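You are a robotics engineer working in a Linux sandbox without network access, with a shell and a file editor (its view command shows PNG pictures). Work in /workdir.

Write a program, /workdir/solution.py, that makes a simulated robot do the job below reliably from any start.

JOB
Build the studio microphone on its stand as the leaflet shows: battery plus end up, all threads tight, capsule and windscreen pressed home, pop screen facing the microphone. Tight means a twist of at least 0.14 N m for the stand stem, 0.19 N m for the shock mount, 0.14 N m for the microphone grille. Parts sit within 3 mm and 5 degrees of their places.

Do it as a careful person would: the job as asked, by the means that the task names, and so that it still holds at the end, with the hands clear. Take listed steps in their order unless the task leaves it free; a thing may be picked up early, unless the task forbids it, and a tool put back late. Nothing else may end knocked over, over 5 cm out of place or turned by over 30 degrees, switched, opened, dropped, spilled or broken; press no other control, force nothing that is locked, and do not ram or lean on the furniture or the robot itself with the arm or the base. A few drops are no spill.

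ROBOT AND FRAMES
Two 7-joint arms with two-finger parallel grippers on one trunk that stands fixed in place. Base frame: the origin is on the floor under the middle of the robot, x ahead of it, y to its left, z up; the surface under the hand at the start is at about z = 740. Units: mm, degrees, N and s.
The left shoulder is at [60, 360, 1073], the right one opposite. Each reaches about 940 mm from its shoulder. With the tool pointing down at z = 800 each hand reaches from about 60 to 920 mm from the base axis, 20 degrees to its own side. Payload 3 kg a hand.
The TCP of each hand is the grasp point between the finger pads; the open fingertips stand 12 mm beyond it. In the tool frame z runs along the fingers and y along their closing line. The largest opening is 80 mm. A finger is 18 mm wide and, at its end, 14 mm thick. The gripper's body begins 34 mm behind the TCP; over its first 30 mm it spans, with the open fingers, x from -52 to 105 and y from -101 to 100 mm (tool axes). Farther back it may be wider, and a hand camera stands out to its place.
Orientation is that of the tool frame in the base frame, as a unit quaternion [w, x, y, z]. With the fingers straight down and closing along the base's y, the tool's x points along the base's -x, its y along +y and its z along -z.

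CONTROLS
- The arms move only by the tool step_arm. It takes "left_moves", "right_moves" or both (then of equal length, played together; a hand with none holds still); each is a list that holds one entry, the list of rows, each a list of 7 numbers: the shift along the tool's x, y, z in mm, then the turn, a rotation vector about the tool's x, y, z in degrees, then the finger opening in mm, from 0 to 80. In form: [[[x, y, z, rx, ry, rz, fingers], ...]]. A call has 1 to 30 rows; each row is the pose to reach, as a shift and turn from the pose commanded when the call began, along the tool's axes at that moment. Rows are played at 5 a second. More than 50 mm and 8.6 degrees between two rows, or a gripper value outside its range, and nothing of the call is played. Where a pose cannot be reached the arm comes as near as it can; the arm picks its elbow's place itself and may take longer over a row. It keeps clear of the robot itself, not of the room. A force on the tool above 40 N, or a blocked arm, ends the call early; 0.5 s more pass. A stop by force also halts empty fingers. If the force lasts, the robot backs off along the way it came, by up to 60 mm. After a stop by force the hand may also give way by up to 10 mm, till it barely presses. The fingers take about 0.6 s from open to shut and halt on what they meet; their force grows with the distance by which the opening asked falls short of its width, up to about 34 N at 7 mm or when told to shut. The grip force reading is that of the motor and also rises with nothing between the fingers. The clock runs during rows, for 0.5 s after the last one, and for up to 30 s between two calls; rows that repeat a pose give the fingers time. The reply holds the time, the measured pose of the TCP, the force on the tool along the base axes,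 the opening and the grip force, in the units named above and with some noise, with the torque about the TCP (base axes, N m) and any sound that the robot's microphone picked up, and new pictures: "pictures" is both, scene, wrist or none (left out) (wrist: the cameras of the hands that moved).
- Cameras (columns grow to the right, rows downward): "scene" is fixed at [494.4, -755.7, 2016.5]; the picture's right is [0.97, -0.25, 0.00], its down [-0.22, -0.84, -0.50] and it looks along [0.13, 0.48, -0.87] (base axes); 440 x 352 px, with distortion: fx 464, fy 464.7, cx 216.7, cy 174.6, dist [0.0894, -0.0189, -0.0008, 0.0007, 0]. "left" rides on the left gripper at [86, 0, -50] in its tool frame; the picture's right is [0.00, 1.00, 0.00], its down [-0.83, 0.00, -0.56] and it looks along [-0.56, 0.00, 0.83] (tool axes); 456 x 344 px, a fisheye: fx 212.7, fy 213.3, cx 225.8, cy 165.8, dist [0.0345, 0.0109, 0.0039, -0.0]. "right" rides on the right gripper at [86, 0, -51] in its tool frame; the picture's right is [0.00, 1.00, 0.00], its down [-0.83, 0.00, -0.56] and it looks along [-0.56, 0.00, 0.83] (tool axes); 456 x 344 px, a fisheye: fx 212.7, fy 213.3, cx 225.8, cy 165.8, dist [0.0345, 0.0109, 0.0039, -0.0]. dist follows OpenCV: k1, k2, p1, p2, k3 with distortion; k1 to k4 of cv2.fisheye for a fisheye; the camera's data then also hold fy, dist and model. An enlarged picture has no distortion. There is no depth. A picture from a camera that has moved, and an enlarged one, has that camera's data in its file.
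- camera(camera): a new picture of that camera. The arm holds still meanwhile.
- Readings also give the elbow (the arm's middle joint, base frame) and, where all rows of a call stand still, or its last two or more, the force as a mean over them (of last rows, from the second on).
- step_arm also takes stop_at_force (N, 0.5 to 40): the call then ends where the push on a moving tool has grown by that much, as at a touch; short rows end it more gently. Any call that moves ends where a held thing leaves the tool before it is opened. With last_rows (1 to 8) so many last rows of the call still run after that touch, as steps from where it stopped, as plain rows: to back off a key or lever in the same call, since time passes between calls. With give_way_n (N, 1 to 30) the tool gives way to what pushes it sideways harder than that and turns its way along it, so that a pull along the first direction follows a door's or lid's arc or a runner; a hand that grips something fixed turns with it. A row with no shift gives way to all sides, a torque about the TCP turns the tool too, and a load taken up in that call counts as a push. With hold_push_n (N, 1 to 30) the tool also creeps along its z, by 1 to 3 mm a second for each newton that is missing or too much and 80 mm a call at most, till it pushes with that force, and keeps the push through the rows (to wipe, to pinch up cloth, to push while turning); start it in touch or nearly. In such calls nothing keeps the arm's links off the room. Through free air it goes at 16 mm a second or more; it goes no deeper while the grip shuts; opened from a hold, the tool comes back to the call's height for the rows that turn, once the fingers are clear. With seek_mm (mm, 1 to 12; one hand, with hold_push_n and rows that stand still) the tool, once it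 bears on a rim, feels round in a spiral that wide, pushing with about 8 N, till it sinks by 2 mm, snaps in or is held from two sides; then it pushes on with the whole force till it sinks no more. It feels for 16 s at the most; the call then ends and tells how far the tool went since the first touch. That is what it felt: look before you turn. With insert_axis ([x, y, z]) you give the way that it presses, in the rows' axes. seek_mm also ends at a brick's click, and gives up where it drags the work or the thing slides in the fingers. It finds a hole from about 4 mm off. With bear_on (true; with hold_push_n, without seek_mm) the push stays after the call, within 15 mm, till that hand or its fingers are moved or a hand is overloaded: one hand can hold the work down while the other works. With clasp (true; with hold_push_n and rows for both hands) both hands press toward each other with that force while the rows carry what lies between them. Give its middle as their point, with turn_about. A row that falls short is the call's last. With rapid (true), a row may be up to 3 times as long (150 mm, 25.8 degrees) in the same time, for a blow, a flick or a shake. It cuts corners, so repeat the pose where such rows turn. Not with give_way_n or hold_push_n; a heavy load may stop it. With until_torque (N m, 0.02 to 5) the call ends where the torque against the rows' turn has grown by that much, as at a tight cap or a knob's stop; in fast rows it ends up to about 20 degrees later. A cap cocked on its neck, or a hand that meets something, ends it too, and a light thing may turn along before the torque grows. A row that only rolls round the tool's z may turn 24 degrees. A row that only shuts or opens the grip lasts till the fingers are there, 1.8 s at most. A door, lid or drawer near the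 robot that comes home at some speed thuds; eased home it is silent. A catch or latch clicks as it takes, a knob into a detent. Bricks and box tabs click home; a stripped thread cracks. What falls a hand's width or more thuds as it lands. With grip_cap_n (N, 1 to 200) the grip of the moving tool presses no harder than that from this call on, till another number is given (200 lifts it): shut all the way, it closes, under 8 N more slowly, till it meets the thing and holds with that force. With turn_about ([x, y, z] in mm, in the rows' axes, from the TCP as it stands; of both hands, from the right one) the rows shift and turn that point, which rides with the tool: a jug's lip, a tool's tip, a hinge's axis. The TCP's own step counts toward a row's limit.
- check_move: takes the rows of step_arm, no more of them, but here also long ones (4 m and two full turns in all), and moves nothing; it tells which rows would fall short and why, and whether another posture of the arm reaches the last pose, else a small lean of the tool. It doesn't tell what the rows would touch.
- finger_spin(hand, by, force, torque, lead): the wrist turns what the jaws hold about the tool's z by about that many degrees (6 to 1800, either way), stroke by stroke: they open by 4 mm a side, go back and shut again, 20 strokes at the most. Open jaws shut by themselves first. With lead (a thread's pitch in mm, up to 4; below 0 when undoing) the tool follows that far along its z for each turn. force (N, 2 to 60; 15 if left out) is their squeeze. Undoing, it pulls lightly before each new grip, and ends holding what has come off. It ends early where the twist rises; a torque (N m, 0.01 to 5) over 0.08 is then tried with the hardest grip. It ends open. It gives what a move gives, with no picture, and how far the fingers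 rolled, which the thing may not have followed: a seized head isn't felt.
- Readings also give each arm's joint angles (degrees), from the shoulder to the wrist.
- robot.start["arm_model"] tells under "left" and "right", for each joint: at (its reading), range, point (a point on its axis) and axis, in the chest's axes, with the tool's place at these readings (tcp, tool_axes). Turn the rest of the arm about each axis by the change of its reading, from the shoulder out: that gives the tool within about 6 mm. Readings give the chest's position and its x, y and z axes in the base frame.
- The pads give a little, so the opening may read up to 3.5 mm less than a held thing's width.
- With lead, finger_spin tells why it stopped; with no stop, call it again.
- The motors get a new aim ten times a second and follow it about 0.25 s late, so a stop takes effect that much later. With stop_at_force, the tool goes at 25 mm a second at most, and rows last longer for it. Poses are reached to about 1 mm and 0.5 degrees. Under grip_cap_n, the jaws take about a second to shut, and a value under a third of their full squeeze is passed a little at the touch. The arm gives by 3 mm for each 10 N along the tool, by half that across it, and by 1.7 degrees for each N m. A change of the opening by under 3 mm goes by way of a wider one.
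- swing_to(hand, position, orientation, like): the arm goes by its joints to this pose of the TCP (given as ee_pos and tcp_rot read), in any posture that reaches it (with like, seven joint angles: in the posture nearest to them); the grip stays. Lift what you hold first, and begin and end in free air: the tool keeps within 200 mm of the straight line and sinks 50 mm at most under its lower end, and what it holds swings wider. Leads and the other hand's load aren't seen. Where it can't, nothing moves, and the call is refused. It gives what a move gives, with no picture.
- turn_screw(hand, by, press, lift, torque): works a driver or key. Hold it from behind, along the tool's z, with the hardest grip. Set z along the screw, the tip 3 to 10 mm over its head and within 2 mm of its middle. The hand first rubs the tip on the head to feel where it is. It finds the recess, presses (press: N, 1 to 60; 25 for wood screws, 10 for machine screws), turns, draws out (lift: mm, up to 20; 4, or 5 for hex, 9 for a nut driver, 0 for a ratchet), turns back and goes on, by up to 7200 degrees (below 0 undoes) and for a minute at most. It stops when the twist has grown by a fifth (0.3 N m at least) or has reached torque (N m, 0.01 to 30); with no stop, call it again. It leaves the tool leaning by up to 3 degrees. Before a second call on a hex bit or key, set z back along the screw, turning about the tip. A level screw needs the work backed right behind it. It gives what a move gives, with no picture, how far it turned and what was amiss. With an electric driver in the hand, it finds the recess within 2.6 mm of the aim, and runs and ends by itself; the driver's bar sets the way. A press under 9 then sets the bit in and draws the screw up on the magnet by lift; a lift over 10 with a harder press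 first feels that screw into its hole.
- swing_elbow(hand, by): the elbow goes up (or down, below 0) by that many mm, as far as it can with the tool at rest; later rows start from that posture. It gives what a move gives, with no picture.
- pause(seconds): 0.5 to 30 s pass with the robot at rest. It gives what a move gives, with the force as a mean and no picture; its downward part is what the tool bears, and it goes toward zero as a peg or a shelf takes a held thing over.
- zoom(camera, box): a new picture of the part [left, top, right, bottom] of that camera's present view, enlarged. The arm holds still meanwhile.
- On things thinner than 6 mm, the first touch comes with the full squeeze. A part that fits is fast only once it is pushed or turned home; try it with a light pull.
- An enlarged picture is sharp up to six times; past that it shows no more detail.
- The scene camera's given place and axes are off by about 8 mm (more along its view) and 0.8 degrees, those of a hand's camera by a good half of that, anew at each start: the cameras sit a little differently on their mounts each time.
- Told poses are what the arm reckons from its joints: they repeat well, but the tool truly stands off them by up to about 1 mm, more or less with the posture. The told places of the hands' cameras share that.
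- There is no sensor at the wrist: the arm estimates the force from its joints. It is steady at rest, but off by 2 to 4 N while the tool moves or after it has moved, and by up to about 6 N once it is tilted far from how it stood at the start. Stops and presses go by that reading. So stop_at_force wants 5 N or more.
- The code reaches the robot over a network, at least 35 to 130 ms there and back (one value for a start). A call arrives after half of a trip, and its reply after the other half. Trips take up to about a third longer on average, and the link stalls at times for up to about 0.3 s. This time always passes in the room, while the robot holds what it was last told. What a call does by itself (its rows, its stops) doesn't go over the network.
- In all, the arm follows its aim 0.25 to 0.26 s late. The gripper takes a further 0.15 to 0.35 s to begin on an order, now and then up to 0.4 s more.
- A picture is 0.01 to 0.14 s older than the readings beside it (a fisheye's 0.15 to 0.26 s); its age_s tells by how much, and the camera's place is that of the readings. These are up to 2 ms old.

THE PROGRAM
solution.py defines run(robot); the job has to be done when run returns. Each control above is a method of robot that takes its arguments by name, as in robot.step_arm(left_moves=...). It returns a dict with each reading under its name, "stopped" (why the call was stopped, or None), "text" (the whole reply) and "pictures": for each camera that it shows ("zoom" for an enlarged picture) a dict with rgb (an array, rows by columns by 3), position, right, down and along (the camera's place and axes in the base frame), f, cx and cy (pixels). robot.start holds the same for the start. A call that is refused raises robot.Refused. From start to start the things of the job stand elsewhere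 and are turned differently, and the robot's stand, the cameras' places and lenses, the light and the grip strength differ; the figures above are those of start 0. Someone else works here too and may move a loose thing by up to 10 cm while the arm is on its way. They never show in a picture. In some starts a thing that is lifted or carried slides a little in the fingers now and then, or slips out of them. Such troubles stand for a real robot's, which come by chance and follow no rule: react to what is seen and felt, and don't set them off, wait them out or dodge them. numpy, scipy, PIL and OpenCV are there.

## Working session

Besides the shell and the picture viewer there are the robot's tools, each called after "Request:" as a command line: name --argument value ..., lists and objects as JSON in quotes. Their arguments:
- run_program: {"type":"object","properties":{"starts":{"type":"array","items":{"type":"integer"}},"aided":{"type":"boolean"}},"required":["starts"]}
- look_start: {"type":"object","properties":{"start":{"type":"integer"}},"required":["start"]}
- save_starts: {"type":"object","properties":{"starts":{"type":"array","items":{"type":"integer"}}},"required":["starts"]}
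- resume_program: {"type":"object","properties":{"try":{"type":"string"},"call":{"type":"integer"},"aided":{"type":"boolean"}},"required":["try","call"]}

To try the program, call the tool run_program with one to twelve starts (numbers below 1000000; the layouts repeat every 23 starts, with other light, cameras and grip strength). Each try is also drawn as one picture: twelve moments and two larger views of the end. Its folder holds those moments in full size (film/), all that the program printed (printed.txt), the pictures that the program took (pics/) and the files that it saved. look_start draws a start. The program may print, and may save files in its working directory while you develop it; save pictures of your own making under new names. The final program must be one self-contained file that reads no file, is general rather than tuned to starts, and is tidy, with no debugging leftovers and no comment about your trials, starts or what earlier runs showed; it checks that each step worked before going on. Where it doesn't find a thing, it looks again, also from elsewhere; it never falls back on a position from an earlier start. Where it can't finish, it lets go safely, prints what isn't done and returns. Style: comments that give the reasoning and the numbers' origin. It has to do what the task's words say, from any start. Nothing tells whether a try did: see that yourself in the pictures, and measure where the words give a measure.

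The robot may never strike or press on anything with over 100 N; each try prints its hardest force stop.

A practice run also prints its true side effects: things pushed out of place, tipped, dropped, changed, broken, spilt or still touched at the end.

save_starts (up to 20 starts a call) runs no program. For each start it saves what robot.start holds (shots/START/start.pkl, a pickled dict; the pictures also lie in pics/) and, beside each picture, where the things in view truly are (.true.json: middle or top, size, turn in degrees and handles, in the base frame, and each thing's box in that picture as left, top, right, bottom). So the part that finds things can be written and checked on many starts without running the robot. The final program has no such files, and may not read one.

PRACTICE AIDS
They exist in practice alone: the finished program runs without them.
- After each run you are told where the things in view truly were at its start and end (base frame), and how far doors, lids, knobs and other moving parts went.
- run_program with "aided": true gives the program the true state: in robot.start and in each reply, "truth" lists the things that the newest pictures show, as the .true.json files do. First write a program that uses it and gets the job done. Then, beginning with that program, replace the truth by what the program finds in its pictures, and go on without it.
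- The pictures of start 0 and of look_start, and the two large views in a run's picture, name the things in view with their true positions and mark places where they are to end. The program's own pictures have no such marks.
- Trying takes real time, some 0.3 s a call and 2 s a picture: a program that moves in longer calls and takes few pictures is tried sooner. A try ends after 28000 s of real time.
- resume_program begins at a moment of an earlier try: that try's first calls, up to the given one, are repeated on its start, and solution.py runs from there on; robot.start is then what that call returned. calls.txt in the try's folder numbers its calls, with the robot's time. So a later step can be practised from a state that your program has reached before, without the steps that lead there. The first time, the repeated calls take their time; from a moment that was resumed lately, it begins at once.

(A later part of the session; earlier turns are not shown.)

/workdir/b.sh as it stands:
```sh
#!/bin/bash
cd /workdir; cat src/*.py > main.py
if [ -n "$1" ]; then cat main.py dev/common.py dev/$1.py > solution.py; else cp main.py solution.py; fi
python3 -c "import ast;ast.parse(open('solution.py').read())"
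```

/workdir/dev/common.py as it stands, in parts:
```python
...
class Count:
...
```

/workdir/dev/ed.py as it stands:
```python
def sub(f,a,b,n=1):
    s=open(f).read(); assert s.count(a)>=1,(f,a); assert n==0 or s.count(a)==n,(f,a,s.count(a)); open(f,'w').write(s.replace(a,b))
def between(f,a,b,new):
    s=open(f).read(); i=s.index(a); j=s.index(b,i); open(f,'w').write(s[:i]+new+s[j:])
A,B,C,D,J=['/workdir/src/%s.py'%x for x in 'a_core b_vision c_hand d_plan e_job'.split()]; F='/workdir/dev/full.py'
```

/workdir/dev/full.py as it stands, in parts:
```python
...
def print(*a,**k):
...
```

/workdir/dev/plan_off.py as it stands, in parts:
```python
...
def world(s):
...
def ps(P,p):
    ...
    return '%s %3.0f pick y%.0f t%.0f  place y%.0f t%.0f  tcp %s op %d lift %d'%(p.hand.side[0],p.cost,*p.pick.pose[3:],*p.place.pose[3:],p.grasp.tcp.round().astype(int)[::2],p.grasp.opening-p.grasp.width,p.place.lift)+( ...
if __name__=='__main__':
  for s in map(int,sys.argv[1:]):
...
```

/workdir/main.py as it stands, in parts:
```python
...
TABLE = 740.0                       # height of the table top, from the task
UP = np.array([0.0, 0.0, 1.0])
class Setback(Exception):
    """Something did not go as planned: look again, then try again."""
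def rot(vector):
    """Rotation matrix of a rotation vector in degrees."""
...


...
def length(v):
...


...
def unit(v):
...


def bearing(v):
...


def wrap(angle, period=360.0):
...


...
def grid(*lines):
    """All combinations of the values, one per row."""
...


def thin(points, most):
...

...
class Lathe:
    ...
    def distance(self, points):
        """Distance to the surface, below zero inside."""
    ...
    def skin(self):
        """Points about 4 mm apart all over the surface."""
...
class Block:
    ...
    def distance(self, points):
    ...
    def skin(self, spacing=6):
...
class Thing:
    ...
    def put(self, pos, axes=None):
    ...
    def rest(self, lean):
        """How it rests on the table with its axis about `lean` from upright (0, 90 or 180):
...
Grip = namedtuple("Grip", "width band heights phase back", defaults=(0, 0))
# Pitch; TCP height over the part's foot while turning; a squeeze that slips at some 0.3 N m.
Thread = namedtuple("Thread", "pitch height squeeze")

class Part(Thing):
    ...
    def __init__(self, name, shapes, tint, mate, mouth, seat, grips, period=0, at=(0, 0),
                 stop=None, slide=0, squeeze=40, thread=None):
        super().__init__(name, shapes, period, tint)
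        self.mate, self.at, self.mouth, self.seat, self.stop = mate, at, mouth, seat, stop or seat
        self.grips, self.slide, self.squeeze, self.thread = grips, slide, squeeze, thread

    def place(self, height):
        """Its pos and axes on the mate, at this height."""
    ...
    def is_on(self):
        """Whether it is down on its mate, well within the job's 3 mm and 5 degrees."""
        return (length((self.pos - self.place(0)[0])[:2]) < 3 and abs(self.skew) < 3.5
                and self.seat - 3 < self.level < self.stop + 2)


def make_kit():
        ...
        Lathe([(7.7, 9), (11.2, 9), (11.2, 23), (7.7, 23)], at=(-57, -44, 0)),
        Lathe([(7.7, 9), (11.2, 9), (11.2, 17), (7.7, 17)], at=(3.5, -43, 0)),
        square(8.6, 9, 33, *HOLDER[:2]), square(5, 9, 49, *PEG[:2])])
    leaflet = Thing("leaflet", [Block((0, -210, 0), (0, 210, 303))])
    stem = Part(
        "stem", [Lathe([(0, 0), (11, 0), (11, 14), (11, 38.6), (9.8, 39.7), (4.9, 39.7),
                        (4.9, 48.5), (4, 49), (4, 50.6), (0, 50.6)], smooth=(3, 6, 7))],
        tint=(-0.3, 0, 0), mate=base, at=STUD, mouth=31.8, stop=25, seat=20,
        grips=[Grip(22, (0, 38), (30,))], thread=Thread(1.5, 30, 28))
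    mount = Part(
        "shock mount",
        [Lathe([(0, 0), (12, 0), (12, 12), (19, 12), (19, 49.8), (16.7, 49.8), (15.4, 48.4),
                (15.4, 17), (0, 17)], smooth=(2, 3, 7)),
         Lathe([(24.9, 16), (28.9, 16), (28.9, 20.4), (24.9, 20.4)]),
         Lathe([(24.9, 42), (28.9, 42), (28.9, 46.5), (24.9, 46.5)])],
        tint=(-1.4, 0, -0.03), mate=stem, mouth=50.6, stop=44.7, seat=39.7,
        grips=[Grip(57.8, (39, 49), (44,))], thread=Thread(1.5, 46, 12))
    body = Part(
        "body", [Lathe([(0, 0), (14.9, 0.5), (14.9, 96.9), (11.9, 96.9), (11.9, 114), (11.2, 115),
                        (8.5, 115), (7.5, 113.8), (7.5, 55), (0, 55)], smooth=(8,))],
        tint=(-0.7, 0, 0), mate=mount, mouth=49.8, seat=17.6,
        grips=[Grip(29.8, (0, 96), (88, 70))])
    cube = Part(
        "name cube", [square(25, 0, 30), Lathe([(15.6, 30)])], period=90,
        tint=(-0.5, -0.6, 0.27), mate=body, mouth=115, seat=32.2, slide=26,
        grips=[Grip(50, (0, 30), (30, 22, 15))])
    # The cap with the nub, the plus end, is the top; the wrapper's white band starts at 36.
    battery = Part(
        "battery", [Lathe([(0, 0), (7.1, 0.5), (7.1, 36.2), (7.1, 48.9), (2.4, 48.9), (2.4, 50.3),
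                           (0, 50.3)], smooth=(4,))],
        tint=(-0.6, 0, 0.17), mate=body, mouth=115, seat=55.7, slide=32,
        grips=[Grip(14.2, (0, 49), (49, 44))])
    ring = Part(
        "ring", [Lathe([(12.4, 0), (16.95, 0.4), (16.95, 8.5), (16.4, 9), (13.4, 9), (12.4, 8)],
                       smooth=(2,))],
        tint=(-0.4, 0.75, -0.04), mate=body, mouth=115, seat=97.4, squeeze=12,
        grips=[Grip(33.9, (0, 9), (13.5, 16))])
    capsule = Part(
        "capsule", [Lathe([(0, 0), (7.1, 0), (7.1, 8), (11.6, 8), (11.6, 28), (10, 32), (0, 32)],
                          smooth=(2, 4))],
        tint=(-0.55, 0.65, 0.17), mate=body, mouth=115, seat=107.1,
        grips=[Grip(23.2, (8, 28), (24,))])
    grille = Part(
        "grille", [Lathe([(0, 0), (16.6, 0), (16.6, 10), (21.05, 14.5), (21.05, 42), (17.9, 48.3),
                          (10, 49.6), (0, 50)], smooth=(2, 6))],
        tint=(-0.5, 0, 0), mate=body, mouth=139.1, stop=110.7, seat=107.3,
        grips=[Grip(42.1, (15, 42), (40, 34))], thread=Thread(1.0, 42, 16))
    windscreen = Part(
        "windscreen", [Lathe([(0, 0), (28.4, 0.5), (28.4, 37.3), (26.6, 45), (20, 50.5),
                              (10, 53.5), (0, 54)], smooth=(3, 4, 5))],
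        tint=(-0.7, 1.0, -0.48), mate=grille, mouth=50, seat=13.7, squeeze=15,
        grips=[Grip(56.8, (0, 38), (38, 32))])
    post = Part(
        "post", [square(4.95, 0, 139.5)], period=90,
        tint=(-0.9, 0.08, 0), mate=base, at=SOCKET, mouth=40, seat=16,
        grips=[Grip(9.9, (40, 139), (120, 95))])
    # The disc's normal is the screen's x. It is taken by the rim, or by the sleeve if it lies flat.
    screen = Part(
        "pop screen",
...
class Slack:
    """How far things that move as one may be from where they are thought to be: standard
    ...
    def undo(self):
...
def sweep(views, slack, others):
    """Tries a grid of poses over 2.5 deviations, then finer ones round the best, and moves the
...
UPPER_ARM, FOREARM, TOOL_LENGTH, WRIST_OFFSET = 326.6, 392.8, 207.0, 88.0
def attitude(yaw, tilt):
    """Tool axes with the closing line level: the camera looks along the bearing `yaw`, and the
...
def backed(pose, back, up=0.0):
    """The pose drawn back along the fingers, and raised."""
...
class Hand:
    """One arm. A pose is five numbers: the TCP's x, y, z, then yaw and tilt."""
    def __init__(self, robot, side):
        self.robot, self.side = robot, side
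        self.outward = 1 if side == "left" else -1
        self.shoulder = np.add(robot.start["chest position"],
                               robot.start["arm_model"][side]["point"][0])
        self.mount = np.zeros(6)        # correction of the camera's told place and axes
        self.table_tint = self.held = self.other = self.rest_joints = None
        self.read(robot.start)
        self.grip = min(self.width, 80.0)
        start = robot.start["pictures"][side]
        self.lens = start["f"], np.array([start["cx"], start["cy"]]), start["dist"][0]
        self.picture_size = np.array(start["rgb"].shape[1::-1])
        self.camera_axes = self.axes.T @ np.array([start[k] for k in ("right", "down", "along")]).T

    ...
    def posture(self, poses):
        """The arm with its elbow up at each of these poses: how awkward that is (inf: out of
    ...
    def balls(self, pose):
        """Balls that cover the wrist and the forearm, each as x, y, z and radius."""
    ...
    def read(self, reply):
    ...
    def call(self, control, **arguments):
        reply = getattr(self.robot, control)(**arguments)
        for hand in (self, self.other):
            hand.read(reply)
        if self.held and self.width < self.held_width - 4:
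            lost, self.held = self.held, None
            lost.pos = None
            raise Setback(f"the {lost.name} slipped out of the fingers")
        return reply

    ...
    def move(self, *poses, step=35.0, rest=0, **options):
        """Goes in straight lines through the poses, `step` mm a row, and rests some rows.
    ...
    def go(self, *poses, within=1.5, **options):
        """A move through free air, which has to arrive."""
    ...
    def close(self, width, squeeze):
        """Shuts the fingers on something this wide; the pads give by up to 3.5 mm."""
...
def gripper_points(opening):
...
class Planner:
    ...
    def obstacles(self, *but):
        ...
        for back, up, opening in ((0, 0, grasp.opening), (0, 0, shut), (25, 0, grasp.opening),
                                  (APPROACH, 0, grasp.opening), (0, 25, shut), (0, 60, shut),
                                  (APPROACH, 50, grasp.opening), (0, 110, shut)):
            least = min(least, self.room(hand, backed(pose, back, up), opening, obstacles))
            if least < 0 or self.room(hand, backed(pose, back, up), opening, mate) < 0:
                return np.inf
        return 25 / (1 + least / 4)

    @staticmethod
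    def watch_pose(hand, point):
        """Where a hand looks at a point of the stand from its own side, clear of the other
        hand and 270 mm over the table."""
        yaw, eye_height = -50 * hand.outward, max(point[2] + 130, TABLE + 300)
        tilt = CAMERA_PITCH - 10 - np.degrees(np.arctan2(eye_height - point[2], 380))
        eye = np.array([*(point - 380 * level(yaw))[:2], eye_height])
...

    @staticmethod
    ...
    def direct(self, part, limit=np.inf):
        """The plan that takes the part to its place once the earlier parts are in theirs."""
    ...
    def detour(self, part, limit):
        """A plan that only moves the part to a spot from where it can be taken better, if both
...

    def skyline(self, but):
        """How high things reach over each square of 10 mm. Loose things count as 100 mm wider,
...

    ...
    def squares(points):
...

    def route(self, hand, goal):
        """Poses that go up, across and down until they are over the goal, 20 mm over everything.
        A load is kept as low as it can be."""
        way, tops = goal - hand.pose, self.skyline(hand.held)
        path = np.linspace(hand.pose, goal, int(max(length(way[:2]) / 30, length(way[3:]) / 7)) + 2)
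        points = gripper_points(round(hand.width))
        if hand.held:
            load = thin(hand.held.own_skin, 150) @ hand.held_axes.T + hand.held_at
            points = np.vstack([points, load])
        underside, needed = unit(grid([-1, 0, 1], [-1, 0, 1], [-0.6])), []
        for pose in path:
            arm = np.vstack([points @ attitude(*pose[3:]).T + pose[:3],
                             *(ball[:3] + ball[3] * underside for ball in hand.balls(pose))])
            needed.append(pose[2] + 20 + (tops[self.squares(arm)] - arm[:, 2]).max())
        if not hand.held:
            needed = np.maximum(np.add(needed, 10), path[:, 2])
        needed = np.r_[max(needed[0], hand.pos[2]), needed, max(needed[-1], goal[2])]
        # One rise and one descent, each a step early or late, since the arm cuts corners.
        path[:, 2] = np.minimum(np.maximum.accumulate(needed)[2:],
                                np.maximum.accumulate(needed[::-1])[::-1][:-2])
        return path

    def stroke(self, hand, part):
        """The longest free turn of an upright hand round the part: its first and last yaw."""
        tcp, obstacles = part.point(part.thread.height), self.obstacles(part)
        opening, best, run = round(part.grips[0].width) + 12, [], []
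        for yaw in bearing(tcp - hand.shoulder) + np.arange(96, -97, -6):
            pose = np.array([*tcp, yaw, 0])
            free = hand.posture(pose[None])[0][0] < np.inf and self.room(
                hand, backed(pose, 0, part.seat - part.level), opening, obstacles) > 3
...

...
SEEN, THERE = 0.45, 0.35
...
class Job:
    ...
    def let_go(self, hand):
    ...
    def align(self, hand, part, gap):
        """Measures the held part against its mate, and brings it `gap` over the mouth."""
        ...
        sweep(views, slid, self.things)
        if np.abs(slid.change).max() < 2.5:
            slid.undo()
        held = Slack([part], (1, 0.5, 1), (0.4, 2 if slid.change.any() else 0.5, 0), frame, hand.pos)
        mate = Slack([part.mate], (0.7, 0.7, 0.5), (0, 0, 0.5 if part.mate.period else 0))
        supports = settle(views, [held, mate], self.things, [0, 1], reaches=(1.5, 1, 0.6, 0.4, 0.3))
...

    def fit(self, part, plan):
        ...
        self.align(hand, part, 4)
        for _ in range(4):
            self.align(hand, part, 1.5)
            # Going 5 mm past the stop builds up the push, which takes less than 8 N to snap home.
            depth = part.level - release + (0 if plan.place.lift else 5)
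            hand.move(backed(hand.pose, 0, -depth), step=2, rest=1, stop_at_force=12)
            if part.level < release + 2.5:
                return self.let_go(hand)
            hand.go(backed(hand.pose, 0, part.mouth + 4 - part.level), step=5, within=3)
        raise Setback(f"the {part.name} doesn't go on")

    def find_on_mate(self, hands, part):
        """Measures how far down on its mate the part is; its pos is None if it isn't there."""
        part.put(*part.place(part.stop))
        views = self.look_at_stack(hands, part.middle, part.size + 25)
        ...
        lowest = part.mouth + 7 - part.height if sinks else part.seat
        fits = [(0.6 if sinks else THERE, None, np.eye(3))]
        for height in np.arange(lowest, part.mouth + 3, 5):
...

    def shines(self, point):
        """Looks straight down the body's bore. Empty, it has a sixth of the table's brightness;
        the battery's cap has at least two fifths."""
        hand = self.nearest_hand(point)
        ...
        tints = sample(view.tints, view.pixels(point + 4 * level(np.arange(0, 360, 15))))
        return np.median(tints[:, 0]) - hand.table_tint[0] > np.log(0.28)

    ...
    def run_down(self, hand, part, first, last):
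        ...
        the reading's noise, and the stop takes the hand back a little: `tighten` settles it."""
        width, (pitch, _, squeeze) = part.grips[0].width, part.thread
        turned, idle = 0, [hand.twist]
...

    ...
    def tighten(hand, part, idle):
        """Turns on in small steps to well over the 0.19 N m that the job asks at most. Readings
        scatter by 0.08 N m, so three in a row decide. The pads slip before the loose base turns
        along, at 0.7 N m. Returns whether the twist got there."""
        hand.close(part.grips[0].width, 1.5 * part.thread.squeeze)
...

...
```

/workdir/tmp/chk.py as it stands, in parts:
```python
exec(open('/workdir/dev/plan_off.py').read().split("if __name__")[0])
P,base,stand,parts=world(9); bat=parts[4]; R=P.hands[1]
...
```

```bash
cd /workdir && python3 - <<'E'
exec(open('dev/ed.py').read())
between(D,"    def skyline(self","    @staticmethod\n    def squares",'''    def skyline(self, but, berth):
        """How high things reach over each square of 10 mm, the loose ones `berth` squares wider."""
        tops = np.full((140, 240), TABLE, np.float32)
        for points, wider in [*((thing.skin(), berth if thing.tint else 3) for thing in self.things
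                                if thing.pos is not None and thing is not but),
                              *((wall.skin(10), 0) for wall in self.walls)]:
            layer = np.zeros_like(tops)
            np.maximum.at(layer, self.squares(points), points[:, 2])
            disc = cv2.getStructuringElement(cv2.MORPH_ELLIPSE, (2 * wider + 3,) * 2)
            tops = np.maximum(tops, cv2.dilate(layer, disc))
        return tops

''')
between(D,"    def route(self","    def stroke(self",'''    def route(self, hand, goal):
        """Poses that go up, across and down until they are over the goal, 20 mm over everything.

        An empty hand allows for things having been moved by 100 mm, if it can reach that high.
        A load is kept as low as it can be, so that it doesn't fall far if it slips."""
        way = goal - hand.pose
        line = np.linspace(hand.pose, goal, int(max(length(way[:2]) / 30, length(way[3:]) / 7)) + 2)
        points = gripper_points(round(hand.width))
        if hand.held:
            load = thin(hand.held.own_skin, 150) @ hand.held_axes.T + hand.held_at
            points = np.vstack([points, load])
        underside = unit(grid([-1, 0, 1], [-1, 0, 1], [-0.6]))
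        arms = [np.vstack([points @ attitude(*pose[3:]).T + pose[:3],
                           *(ball[:3] + ball[3] * underside for ball in hand.balls(pose))])
                for pose in line]
        for berth in (1,) if hand.held else (10, 5, 1):
            tops, path = self.skyline(hand.held, berth), line.copy()
            needed = line[:, 2] + [20 + (tops[self.squares(arm)] - arm[:, 2]).max() for arm in arms]
            if not hand.held:
                needed = np.maximum(needed + berth, line[:, 2])
            needed = np.r_[max(needed[0], hand.pos[2]), needed, max(needed[-1], goal[2])]
            # One rise and one descent, each a step early or late, since the arm cuts corners.
            path[:, 2] = np.minimum(np.maximum.accumulate(needed)[2:],
                                    np.maximum.accumulate(needed[::-1])[::-1][:-2])
            if (length(hand.posture(path)[1] - hand.shoulder) < UPPER_ARM + FOREARM).all():
                break
        return path

''')
sub(C,'''        for hand in (self, self.other):
            hand.read(reply)
''','''        for hand in (self, self.other):
            hand.read(reply)
        self.snapped |= "snap" in reply["text"]
''')
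sub(C,"        self.read(robot.start)\n","        self.snapped = False            # whether a part was heard to snap home\n        self.read(robot.start)\n")
sub(A,'''# Pitch; TCP height over the part's foot while turning; a squeeze that slips at some 0.3 N m.
Thread = namedtuple("Thread", "pitch height squeeze")''','''# The twist that the job asks for; the pitch; the TCP's height over the part's foot while
# turning; a squeeze with which the pads slip at some 0.3 N m.
Thread = namedtuple("Thread", "twist pitch height squeeze")''')
sub(A,"Thread(1.5, 30, 28)","Thread(0.14, 1.5, 30, 28)")
sub(A,"Thread(1.5, 46, 12)","Thread(0.19, 1.5, 46, 12)")
sub(A,"Thread(1.0, 42, 16)","Thread(0.14, 1.0, 42, 17)")
sub(A,"squeeze=40, thread=None):","squeeze=40, thread=None, snaps=False):")
sub(A,"        self.grips, self.slide, self.squeeze, self.thread = grips, slide, squeeze, thread\n","        self.grips, self.slide, self.squeeze = grips, slide, squeeze\n        self.thread, self.snaps = thread, snaps\n")
sub(A,"mouth=115, seat=107.1,","mouth=115, seat=107.1, snaps=True,")
sub(A,"seat=13.7, squeeze=15,","seat=13.7, squeeze=15, snaps=True,")
sub(A,"self.level < self.stop + 2)","self.level < self.stop + 2.5)")
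sub(J,"width, (pitch, _, squeeze) =","width, (_, pitch, _, squeeze) =")
sub(J,'''"""Turns on in small steps to well over the 0.19 N m that the job asks at most. Readings
        scatter by 0.08 N m, so three in a row decide. The pads slip before the loose base turns
        along, at 0.7 N m. Returns whether the twist got there."""''','''"""Turns on in small steps till the twist is 0.15 N m over what the job asks: readings
        scatter by 0.08 N m, and three in a row decide. The pads slip before the loose base
        turns along, at 0.7 N m. Returns whether the twist got there."""''')
sub(J,"> 0.32:","> part.thread.twist + 0.15:")
sub(J,"(0.6 if sinks else THERE, None","(0.6 if sinks else SEEN, None")
sub(J,"the battery's cap has at least two fifths.","the battery's cap has a third or more.")
sub(J,"np.log(0.28)","np.log(0.24)")
sub(J,'''        if np.abs(slid.change).max() < 2.5:
            slid.undo()
''','''        if np.abs(slid.change).max() < 2.5:
            slid.undo()
            sweep(views, Slack([part], (0.8, 0.8, 0.6), axes=frame), self.things)
''')
between(J,"        for _ in range(4):\n            self.align","    def find_on_mate",'''        for _ in range(4):
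            self.align(hand, part, 1.5)
            # The arm gives by 3 mm for 10 N, so going 5 mm past the stop builds up the push.
            depth, hand.snapped = part.level - release + (0 if plan.place.lift else 5), False
            hand.move(backed(hand.pose, 0, -depth), step=2, rest=1, stop_at_force=12)
            if part.level < release + 3 and part.snaps and not hand.snapped:
                hand.move(backed(hand.pose, 0, -8), step=2, rest=1, stop_at_force=20)
            if part.level < release + 2.5:
                return self.let_go(hand)
            hand.go(backed(hand.pose, 0, part.mouth + 4 - part.level), step=5, within=3)
        raise Setback(f"the {part.name} doesn't go on")

''')
E
./b.sh full; cat > dev/lie_off.py <<'E'
"""how often is there a plan for a fallen part"""
exec(open('/workdir/dev/plan_off.py').read().split("if __name__")[0])
rng=np.random.default_rng(int(sys.argv[1]))
for it in range(int(sys.argv[2])):
  s=int(rng.integers(23)); P,base,stand,parts=world(s)
  for part in parts:
    if part.pos is None: part.put(*part.place(part.seat)); continue
    a,b=part.pos,part.place(0)[0]; lean=180 if part.name in('shock mount','windscreen','capsule','grille') and rng.random()<.3 else 90
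    if part.name in ('ring','name cube') and rng.random()<.5: lean=180
    off,tip=part.rest(lean); obs=P.obstacles(part)
    for k in range(200):
        spot=a+(b-a)*rng.random()*.6+rng.normal(0,50,3); spot[2]=TABLE; yaw=rng.uniform(0,360); part.put(spot+rot(yaw*UP)@off,rot(yaw*UP)@tip)
        if spot[0]>510 and spot[0]<900 and part.distance(obs[::3]).min()>3 and all(t.distance(part.skin()[::5]).min()>2 for t in (base,stand)): break
    t0=time.time(); D=min(length((spot-h.shoulder)[:2]) for h in P.hands); h=min(P.hands,key=lambda h:length(spot-h.shoulder))
    msg='s%d %-11s lean %d D%.0f rel %4.0f gap %3.0f'%(s,part.name,lean,D,wrap(yaw-bearing(spot-h.shoulder)),part.distance(obs[::3]).min())
    p=P.direct(part); d=P.detour(part,p.cost-70 if p else np.inf)
    print(msg,'RELAY lean %.0f '%np.degrees(np.arccos(d[1][1][2,2]))+ps(P,d[0]) if d else 'DIRECT '+ps(P,p) if p else 'FAIL','%.0fs'%(time.time()-t0),flush=True)
    part.put(*part.place(part.seat))
E
(timeout 560 python3 dev/lie_off.py 1 4 > tmp/l1.txt &  timeout 560 python3 dev/lie_off.py 2 4 > tmp/l2.txt; wait); cat tmp/l1.txt tmp/l2.txt | sort -k2,2 | cut -c1-150
```

```text
s10 battery     lean 90 D846 rel  -53 gap 106 FAIL 0s
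s11 battery     lean 90 D724 rel  165 gap  14 DIRECT l  97 pick y-166 t-48  place y-55 t42  tcp [-9 49] op 13 lift 28 8s
s14 battery     lean 90 D712 rel  -44 gap  38 RELAY lean 90 r  40 pick y-25 t-0  place y144 t0  tcp [-9 44] op 13 lift 0 13s
s19 battery     lean 90 D644 rel  -37 gap  16 FAIL 2s
s2 battery     lean 90 D787 rel  133 gap  28 RELAY lean 90 r  33 pick y-28 t0  place y-31 t0  tcp [ 9 44] op 13 lift 0 20s
s3 battery     lean 90 D672 rel  127 gap  58 DIRECT r  91 pick y148 t-48  place y40 t42  tcp [-9 49] op 13 lift 28 8s
s6 battery     lean 90 D828 rel  153 gap  44 FAIL 1s
s7 battery     lean 90 D607 rel -165 gap  98 DIRECT l  97 pick y-131 t-48  place y-55 t42  tcp [-9 49] op 13 lift 28 10s
s10 body        lean 90 D561 rel  -94 gap   8 DIRECT r  91 pick y-89 t-25  place y65 t65  tcp [-5 70] op 14 lift 0 1s
s11 body        lean 90 D849 rel  126 gap  57 DIRECT r  97 pick y140 t-34  place y65 t56  tcp [-9 88] op 14 lift 0 1s
s14 body        lean 90 D834 rel   14 gap  31 RELAY lean 90 r  78 pick y32 t25  place y147 t25  tcp [-12  70] op 14 lift 0 3s
s19 body        lean 90 D582 rel  -70 gap  55 DIRECT l  77 pick y-42 t-25  place y-55 t65  tcp [-5 70] op 14 lift 0 1s
s2 body        lean 90 D680 rel   69 gap  14 RELAY lean 90 l  78 pick y-81 t-25  place y-31 t-25  tcp [ 9 70] op 8 lift 0 7s
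s3 body        lean 90 D654 rel  -46 gap  13 DIRECT r  91 pick y-30 t-25  place y65 t65  tcp [-9 88] op 14 lift 0 1s
s6 body        lean 90 D636 rel   68 gap  29 RELAY lean 90 l  23 pick y-87 t0  place y-42 t0  tcp [ 0 70] op 14 lift 0 7s
s7 body        lean 90 D670 rel  -11 gap   5 RELAY lean 90 l  73 pick y-169 t-25  place y-26 t-25  tcp [12 70] op 14 lift 0 6s
s10 capsule     lean 180 D663 rel   84 gap  11 FAIL 1s
s11 capsule     lean 90 D691 rel   31 gap  52 DIRECT r  85 pick y52 t-25  place y60 t65  tcp [-5 24] op 13 lift 0 0s
s14 capsule     lean 90 D716 rel  115 gap  17 DIRECT r 108 pick y141 t-48  place y55 t42  tcp [-12  24] op 13 lift 0 1s
s19 capsule     lean 180 D584 rel  116 gap  44 FAIL 1s
s2 capsule     lean 90 D595 rel  -43 gap  87 DIRECT l  81 pick y-13 t-25  place y-55 t65  tcp [-5 24] op 13 lift 0 1s
s3 capsule     lean 180 D881 rel  -91 gap  26 FAIL 0s
s6 capsule     lean 90 D669 rel  -42 gap  37 RELAY lean 90 l  27 pick y-10 t-0  place y-139 t-0  tcp [-5 24] op 13 lift 0 4s
s7 capsule     lean 90 D892 rel  100 gap  83 FAIL 0s
s10 grille      lean 90 D615 rel -104 gap  45 RELAY lean 90 l  25 pick y62 t0  place y-16 t0  tcp [ 0 34] op 13 lift 0 7s
s11 grille      lean 90 D763 rel -127 gap  22 FAIL 3s
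s14 grille      lean 90 D720 rel   73 gap 236 RELAY lean 90 l  30 pick y79 t-0  place y-156 t0  tcp [ 0 34] op 13 lift 0 5s
s19 grille      lean 90 D622 rel   53 gap  59 DIRECT l  75 pick y36 t-56  place y-40 t34  tcp [-5 40] op 13 lift 0 2s
s2 grille      lean 180 D739 rel  -89 gap  95 FAIL 19s
s3 grille      lean 90 D825 rel -124 gap  12 FAIL 2s
s6 grille      lean 180 D708 rel  -20 gap  32 FAIL 16s
s7 grille      lean 180 D672 rel   59 gap  80 FAIL 20s
s10 name cube   lean 180 D792 rel  -58 gap  17 FAIL 1s
s11 name cube   lean 90 D840 rel  108 gap  19 FAIL 0s
s14 name cube   lean 90 D819 rel -169 gap  61 DIRECT l 110 pick y-181 t-25  place y-90 t65  tcp [ 0 30] op 14 lift 0 1s
s19 name cube   lean 90 D772 rel -137 gap  23 DIRECT l 101 pick y-146 t-34  place y-90 t56  tcp [-5 30] op 14 lift 0 1s
s2 name cube   lean 180 D740 rel  -37 gap  90 FAIL 1s
s3 name cube   lean 90 D577 rel  174 gap  48 RELAY lean 90 l   7 pick y-10 t0  place y-38 t0  tcp [ 0 22] op 14 lift 0 5s
s6 name cube   lean 180 D597 rel  113 gap  64 FAIL 1s
s7 name cube   lean 180 D778 rel   57 gap 107 FAIL 1s
s10 pop screen  lean 90 D756 rel  -17 gap   9 RELAY lean 93 l  72 pick y-174 t-22  place y-36 t-22  tcp [9 9] op 14 lift 0 2s
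s11 pop screen  lean 90 D714 rel  139 gap  26 RELAY lean 93 r  33 pick y-22 t3  place y-24 t3  tcp [5 9] op 14 lift 0 1s
s14 pop screen  lean 90 D833 rel   73 gap  17 FAIL 0s
s19 pop screen  lean 90 D827 rel -156 gap  17 FAIL 0s
s2 pop screen  lean 90 D794 rel  -45 gap   3 FAIL 0s
s3 pop screen  lean 90 D760 rel  166 gap  27 DIRECT r 126 pick y187 t-28  place y90 t65  tcp [-9  9] op 14 lift 0 0s
s6 pop screen  lean 90 D802 rel -120 gap  12 DIRECT r 106 pick y-105 t-45  place y90 t48  tcp [-9  9] op 14 lift 0 0s
s7 pop screen  lean 90 D815 rel  -73 gap  25 FAIL 0s
s10 post        lean 90 D821 rel   72 gap  24 FAIL 0s
s11 post        lean 90 D770 rel  -47 gap  43 RELAY lean 90 r  38 pick y-30 t-0  place y156 t0  tcp [-9 95] op 14 lift 0 2s
s14 post        lean 90 D860 rel   22 gap   6 FAIL 0s
s19 post        lean 90 D810 rel   98 gap  18 FAIL 0s
s2 post        lean 90 D757 rel  117 gap   6 FAIL 1s
s3 post        lean 90 D690 rel   37 gap  15 RELAY lean 90 r  33 pick y53 t-0  place y142 t-0  tcp [ -9 120] op 14 lift 0 1s
s6 post        lean 90 D731 rel  -13 gap   5 RELAY lean 90 r  31 pick y4 t0  place y159 t0  tcp [ -9 120] op 14 lift 0 2s
s7 post        lean 90 D656 rel -172 gap  26 RELAY lean 90 l  25 pick y33 t0  place y-37 t-0  tcp [  9 120] op 14 lift 0 4s
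s10 ring        lean 180 D573 rel  -46 gap  16 FAIL 0s
s11 ring        lean 90 D733 rel -112 gap  95 DIRECT l  93 pick y-117 t-25  place y-55 t65  tcp [-5 14] op 14 lift 0 1s
s14 ring        lean 180 D779 rel -153 gap  79 FAIL 0s
s19 ring        lean 180 D839 rel   53 gap  55 FAIL 0s
s2 ring        lean 90 D771 rel   64 gap 100 FAIL 0s
s3 ring        lean 90 D663 rel -138 gap  76 DIRECT l  76 pick y-141 t-48  place y-50 t42  tcp [ 0 14] op 14 lift 0 1s
s6 ring        lean 90 D703 rel   72 gap  82 DIRECT l  89 pick y55 t-34  place y-65 t56  tcp [ 0 14] op 14 lift 0 1s
s7 ring        lean 90 D631 rel -144 gap  19 FAIL 1s
s10 shock mount lean 90 D634 rel -133 gap  29 DIRECT l 110 pick y-136 t-25  place y-50 t65  tcp [-12  44] op 14 lift 0 0s
s11 shock mount lean 90 D708 rel  108 gap   9 DIRECT r  80 pick y134 t-48  place y60 t42  tcp [ 0 44] op 14 lift 0 1s
s14 shock mount lean 90 D796 rel  -83 gap  27 RELAY lean 90 l  35 pick y84 t0  place y35 t0  tcp [ 0 44] op 14 lift 0 3s
s19 shock mount lean 180 D672 rel    6 gap  12 FAIL 0s
s2 shock mount lean 90 D563 rel  148 gap  96 DIRECT r  85 pick y129 t-34  place y65 t56  tcp [ 0 44] op 14 lift 0 1s
s3 shock mount lean 90 D654 rel  -93 gap  26 DIRECT l  70 pick y-113 t-64  place y-40 t26  tcp [-5 44] op 14 lift 0 0s
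s6 shock mount lean 90 D541 rel -146 gap  37 DIRECT l  69 pick y-159 t-64  place y-40 t26  tcp [-5 44] op 14 lift 0 0s
s7 shock mount lean 180 D669 rel  145 gap   8 FAIL 0s
s10 stem        lean 90 D731 rel  -80 gap  15 FAIL 1s
s11 stem        lean 90 D746 rel  -60 gap   6 FAIL 0s
s14 stem        lean 90 D878 rel  140 gap   9 FAIL 0s
s19 stem        lean 90 D583 rel -114 gap  23 RELAY lean 90 r  29 pick y82 t-0  place y23 t0  tcp [ 5 30] op 14 lift 0 9s
s2 stem        lean 90 D789 rel -152 gap  50 DIRECT l 115 pick y-164 t-48  place y-90 t42  tcp [-5 30] op 14 lift 0 1s
s3 stem        lean 90 D667 rel   57 gap  24 RELAY lean 90 l  27 pick y38 t0  place y-137 t-0  tcp [-5 30] op 14 lift 0 6s
s6 stem        lean 90 D589 rel -150 gap  35 RELAY lean 90 l  42 pick y17 t-0  place y33 t-0  tcp [ 9 30] op 14 lift 0 24s
s7 stem        lean 90 D593 rel -133 gap  18 FAIL 2s
s10 windscreen  lean 90 D560 rel   85 gap  83 DIRECT l  67 pick y59 t-56  place y-40 t34  tcp [ 0 38] op 14 lift 0 1s
s11 windscreen  lean 180 D730 rel  -26 gap  21 FAIL 1s
s14 windscreen  lean 90 D542 rel    9 gap 161 DIRECT l  71 pick y-18 t-34  place y-55 t56  tcp [ 0 38] op 14 lift 0 1s
s19 windscreen  lean 90 D644 rel  -76 gap  75 RELAY lean 90 l  19 pick y90 t0  place y-33 t0  tcp [ 0 32] op 14 lift 0 5s
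s2 windscreen  lean 90 D545 rel  -31 gap 214 DIRECT l  63 pick y-34 t-56  place y-40 t34  tcp [ 0 38] op 14 lift 0 1s
s3 windscreen  lean 90 D701 rel   72 gap 154 DIRECT l  75 pick y71 t-42  place y-50 t48  tcp [ 0 38] op 14 lift 0 1s
s6 windscreen  lean 90 D682 rel  -46 gap  89 DIRECT l  80 pick y-61 t-25  place y-60 t65  tcp [ 0 32] op 14 lift 0 1s
s7 windscreen  lean 90 D565 rel  172 gap  79 DIRECT r  60 pick y159 t-56  place y40 t34  tcp [ 0 38] op 14 lift 0 1s
```

```bash
cd /workdir && cat > dev/drop.py <<'E'
SQ=40
def run(robot):
    st=pickle.load(open('/workdir/runs/033_start3/v/ck_add_capsule.pkl','rb')); now=robot.start; robot=Count(robot,310); robot.start=st['start']
    L,R=Hand(robot,'left'),Hand(robot,'right'); L.other,R.other=R,L
    for h in (L,R): h.read(now)
    R.close(23.2,SQ); R.go(backed(R.pose,0,30),step=10,within=3)
    p=R.pose.copy()
    print(R.move(p+[0,0,200,0,0],np.array([790,98,1000,40,26.]),step=35),R.pose,R.width)
    for k in range(5):
        r=robot.camera(camera='scene'); print(r.get('clock'),Count.truth.get('capsule'))
E
./b.sh drop
```

```text
(no output)
```

Request:
resume_program --try "033_start3" --call 310 --aided true

```text
start 3: the program ran to its end; ended at 606 s after 8 calls; force stops 0; side effects: none; picture: runs/034_start3/film.png
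truly, at the start (base frame, mm): microphone body middle [642.0, -184.0, 797.0], turned -54.0 degrees; name cube middle [677.0, 486.0, 755.0], turned -125.0 degrees; green battery middle [773.0, -95.0, 765.0], turned 138.0 degrees; orange channel ring middle [713.0, 297.0, 744.0], turned 57.0 degrees; square post middle [863.0, -236.0, 819.0], turned -84.0 degrees; pop screen middle [840.0, -297.0, 824.0], turned -84.0 degrees; stand stem middle [705.0, 203.0, 765.0], turned 135.0 degrees; shock mount middle [639.0, -8.0, 765.0], turned -41.0 degrees; microphone capsule middle [821.0, -96.0, 756.0], turned -172.0 degrees; microphone grille middle [911.0, 131.0, 765.0], turned -137.0 degrees; red windscreen middle [789.0, 417.0, 767.0], turned -143.0 degrees; clear tube middle [830.0, -425.0, 815.0], turned -90.0 degrees; microphone parts stand middle [825.0, -234.0, 764.0], turned -84.0 degrees; brass collar middle [730.0, -465.0, 749.0], turned -90.0 degrees; striped drum middle [835.0, -515.0, 799.0], turned -90.0 degrees; top bush middle [730.0, -565.0, 748.0], turned -90.0 degrees
truly, at the end (base frame, mm): microphone body middle [790.0, 100.0, 875.0], turned -49.0 degrees; name cube middle [789.0, 100.0, 865.0], turned 180.0 degrees; green battery middle [789.0, 100.0, 898.0], turned 129.0 degrees; orange channel ring middle [790.0, 100.0, 920.0], turned 1.0 degrees; square post middle [863.0, -236.0, 819.0], turned -84.0 degrees; pop screen middle [840.0, -297.0, 824.0], turned -84.0 degrees; stand stem middle [790.0, 100.0, 786.0], turned 85.0 degrees; shock mount middle [790.0, 100.0, 825.0], turned -50.0 degrees; microphone capsule middle [843.0, -88.0, 752.0], turned 118.0 degrees; microphone grille middle [641.0, 116.0, 765.0], turned -7.0 degrees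; red windscreen middle [789.0, 417.0, 767.0], turned -143.0 degrees; microphone parts stand middle [825.0, -234.0, 764.0], turned -84.0 degrees; microphone stand base middle [790.0, 75.0, 760.0], turned -90.0 degrees; clear tube middle [830.0, -425.0, 815.0], turned -90.0 degrees; brass collar middle [730.0, -465.0, 749.0], turned -90.0 degrees
stopped in row 8 (right hand): the held thing left the tool; the commanded pose is now the measured one [821.1  -92.5  986.7   20.79  26.63] 0.0
None {'name': 'microphone capsule', 'centre': [843.0, -88.0, 752.0], 'size': [23.0, 23.0, 32.0], 'yaw': 118.0, 'tilt': 90, 'foot_top_z': [736.0, 767.0]}
None {'name': 'microphone capsule', 'centre': [843.0, -88.0, 752.0], 'size': [23.0, 23.0, 32.0], 'yaw': 118.0, 'tilt': 90, 'foot_top_z': [736.0, 767.0]}
None {'name': 'microphone capsule', 'centre': [843.0, -88.0, 752.0], 'size': [23.0, 23.0, 32.0], 'yaw': 118.0, 'tilt': 90, 'foot_top_z': [736.0, 767.0]}
None {'name': 'microphone capsule', 'centre': [843.0, -88.0, 752.0], 'size': [23.0, 23.0, 32.0], 'yaw': 118.0, 'tilt': 90, 'foot_top_z': [736.0, 767.0]}
None {'name': 'microphone capsule', 'centre': [843.0, -88.0, 752.0], 'size': [23.0, 23.0, 32.0], 'yaw': 118.0, 'tilt': 90, 'foot_top_z': [736.0, 767.0]}
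```

```bash
cd /workdir; ls runs | tail -3; cat runs/034_start3/log.txt | cut -c1-170; sed -i 's/^SQ=40/SQ=12/; s/for k in range(5)/for k in range(2)/' dev/drop.py; ./b.sh drop; grep -n '^SQ' solution.py
```

```text
033_start3
033_start7
034_start3
311 step_ r 601.8 [821.0, -95.4, 763.8] F [-0.3, -0.1, -1.8] T 0.04 w 22.0 [25, 63, -6, 75, 16, 16, -12]
312 step_ r 603.4 [821.3, -94.8, 793.5] F [-0.2, -0.4, -1.1] T -0.05 w 22.0 [26, 60, -8, 77, 18, 18, -13]
313 step_ r 605.4 [821.1, -92.5, 986.7] F [1.0, -0.7, -0.1] T 0.09 w 0.0 [28, 40, -12, 82, 14, 32, -10] stopped in row 8 (right hand): the held thing left the tool; the c
314 camera taken
315 camera taken
316 camera taken
317 camera taken
318 camera taken
1676:SQ=12
```

Request:
resume_program --try "033_start3" --call 310 --aided true

```text
start 3: the program ran to its end; ended at 607 s after 5 calls; force stops 0; side effects: mc capsule is still touched; picture: runs/035_start3/film.png
truly, at the start (base frame, mm): microphone body middle [642.0, -184.0, 797.0], turned -54.0 degrees; name cube middle [677.0, 486.0, 755.0], turned -125.0 degrees; green battery middle [773.0, -95.0, 765.0], turned 138.0 degrees; orange channel ring middle [713.0, 297.0, 744.0], turned 57.0 degrees; square post middle [863.0, -236.0, 819.0], turned -84.0 degrees; pop screen middle [840.0, -297.0, 824.0], turned -84.0 degrees; stand stem middle [705.0, 203.0, 765.0], turned 135.0 degrees; shock mount middle [639.0, -8.0, 765.0], turned -41.0 degrees; microphone capsule middle [821.0, -96.0, 756.0], turned -172.0 degrees; microphone grille middle [911.0, 131.0, 765.0], turned -137.0 degrees; red windscreen middle [789.0, 417.0, 767.0], turned -143.0 degrees; clear tube middle [830.0, -425.0, 815.0], turned -90.0 degrees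; microphone parts stand middle [825.0, -234.0, 764.0], turned -84.0 degrees; brass collar middle [730.0, -465.0, 749.0], turned -90.0 degrees; striped drum middle [835.0, -515.0, 799.0], turned -90.0 degrees; top bush middle [730.0, -565.0, 748.0], turned -90.0 degrees
truly, at the end (base frame, mm): microphone body middle [790.0, 100.0, 875.0], turned -49.0 degrees; name cube middle [789.0, 100.0, 865.0], turned 180.0 degrees; orange channel ring middle [790.0, 100.0, 920.0], turned 1.0 degrees; square post middle [863.0, -236.0, 819.0], turned -84.0 degrees; pop screen middle [840.0, -297.0, 824.0], turned -84.0 degrees; stand stem middle [790.0, 100.0, 786.0], turned 85.0 degrees; shock mount middle [790.0, 100.0, 825.0], turned -50.0 degrees; microphone capsule middle [791.0, 97.0, 992.0], turned -153.0 degrees; microphone grille middle [641.0, 116.0, 765.0], turned -7.0 degrees; red windscreen middle [789.0, 417.0, 767.0], turned -143.0 degrees; microphone stand base middle [790.0, 75.0, 760.0], turned -90.0 degrees; microphone leaflet middle [1118.0, 259.0, 873.0], turned -84.0 degrees; microphone parts stand middle [825.0, -234.0, 764.0], turned -84.0 degrees
None [ 791.6    96.9  1000.5    39.76   25.78] 22.5
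None {'name': 'microphone capsule', 'centre': [791.0, 96.0, 993.0], 'size': [23.0, 23.0, 32.0], 'yaw': -153.0, 'tilt': 1, 'foot_top_z': [976.0, 1009.0]}
None {'name': 'microphone capsule', 'centre': [791.0, 97.0, 992.0], 'size': [23.0, 23.0, 32.0], 'yaw': -153.0, 'tilt': 1, 'foot_top_z': [976.0, 1009.0]}
```

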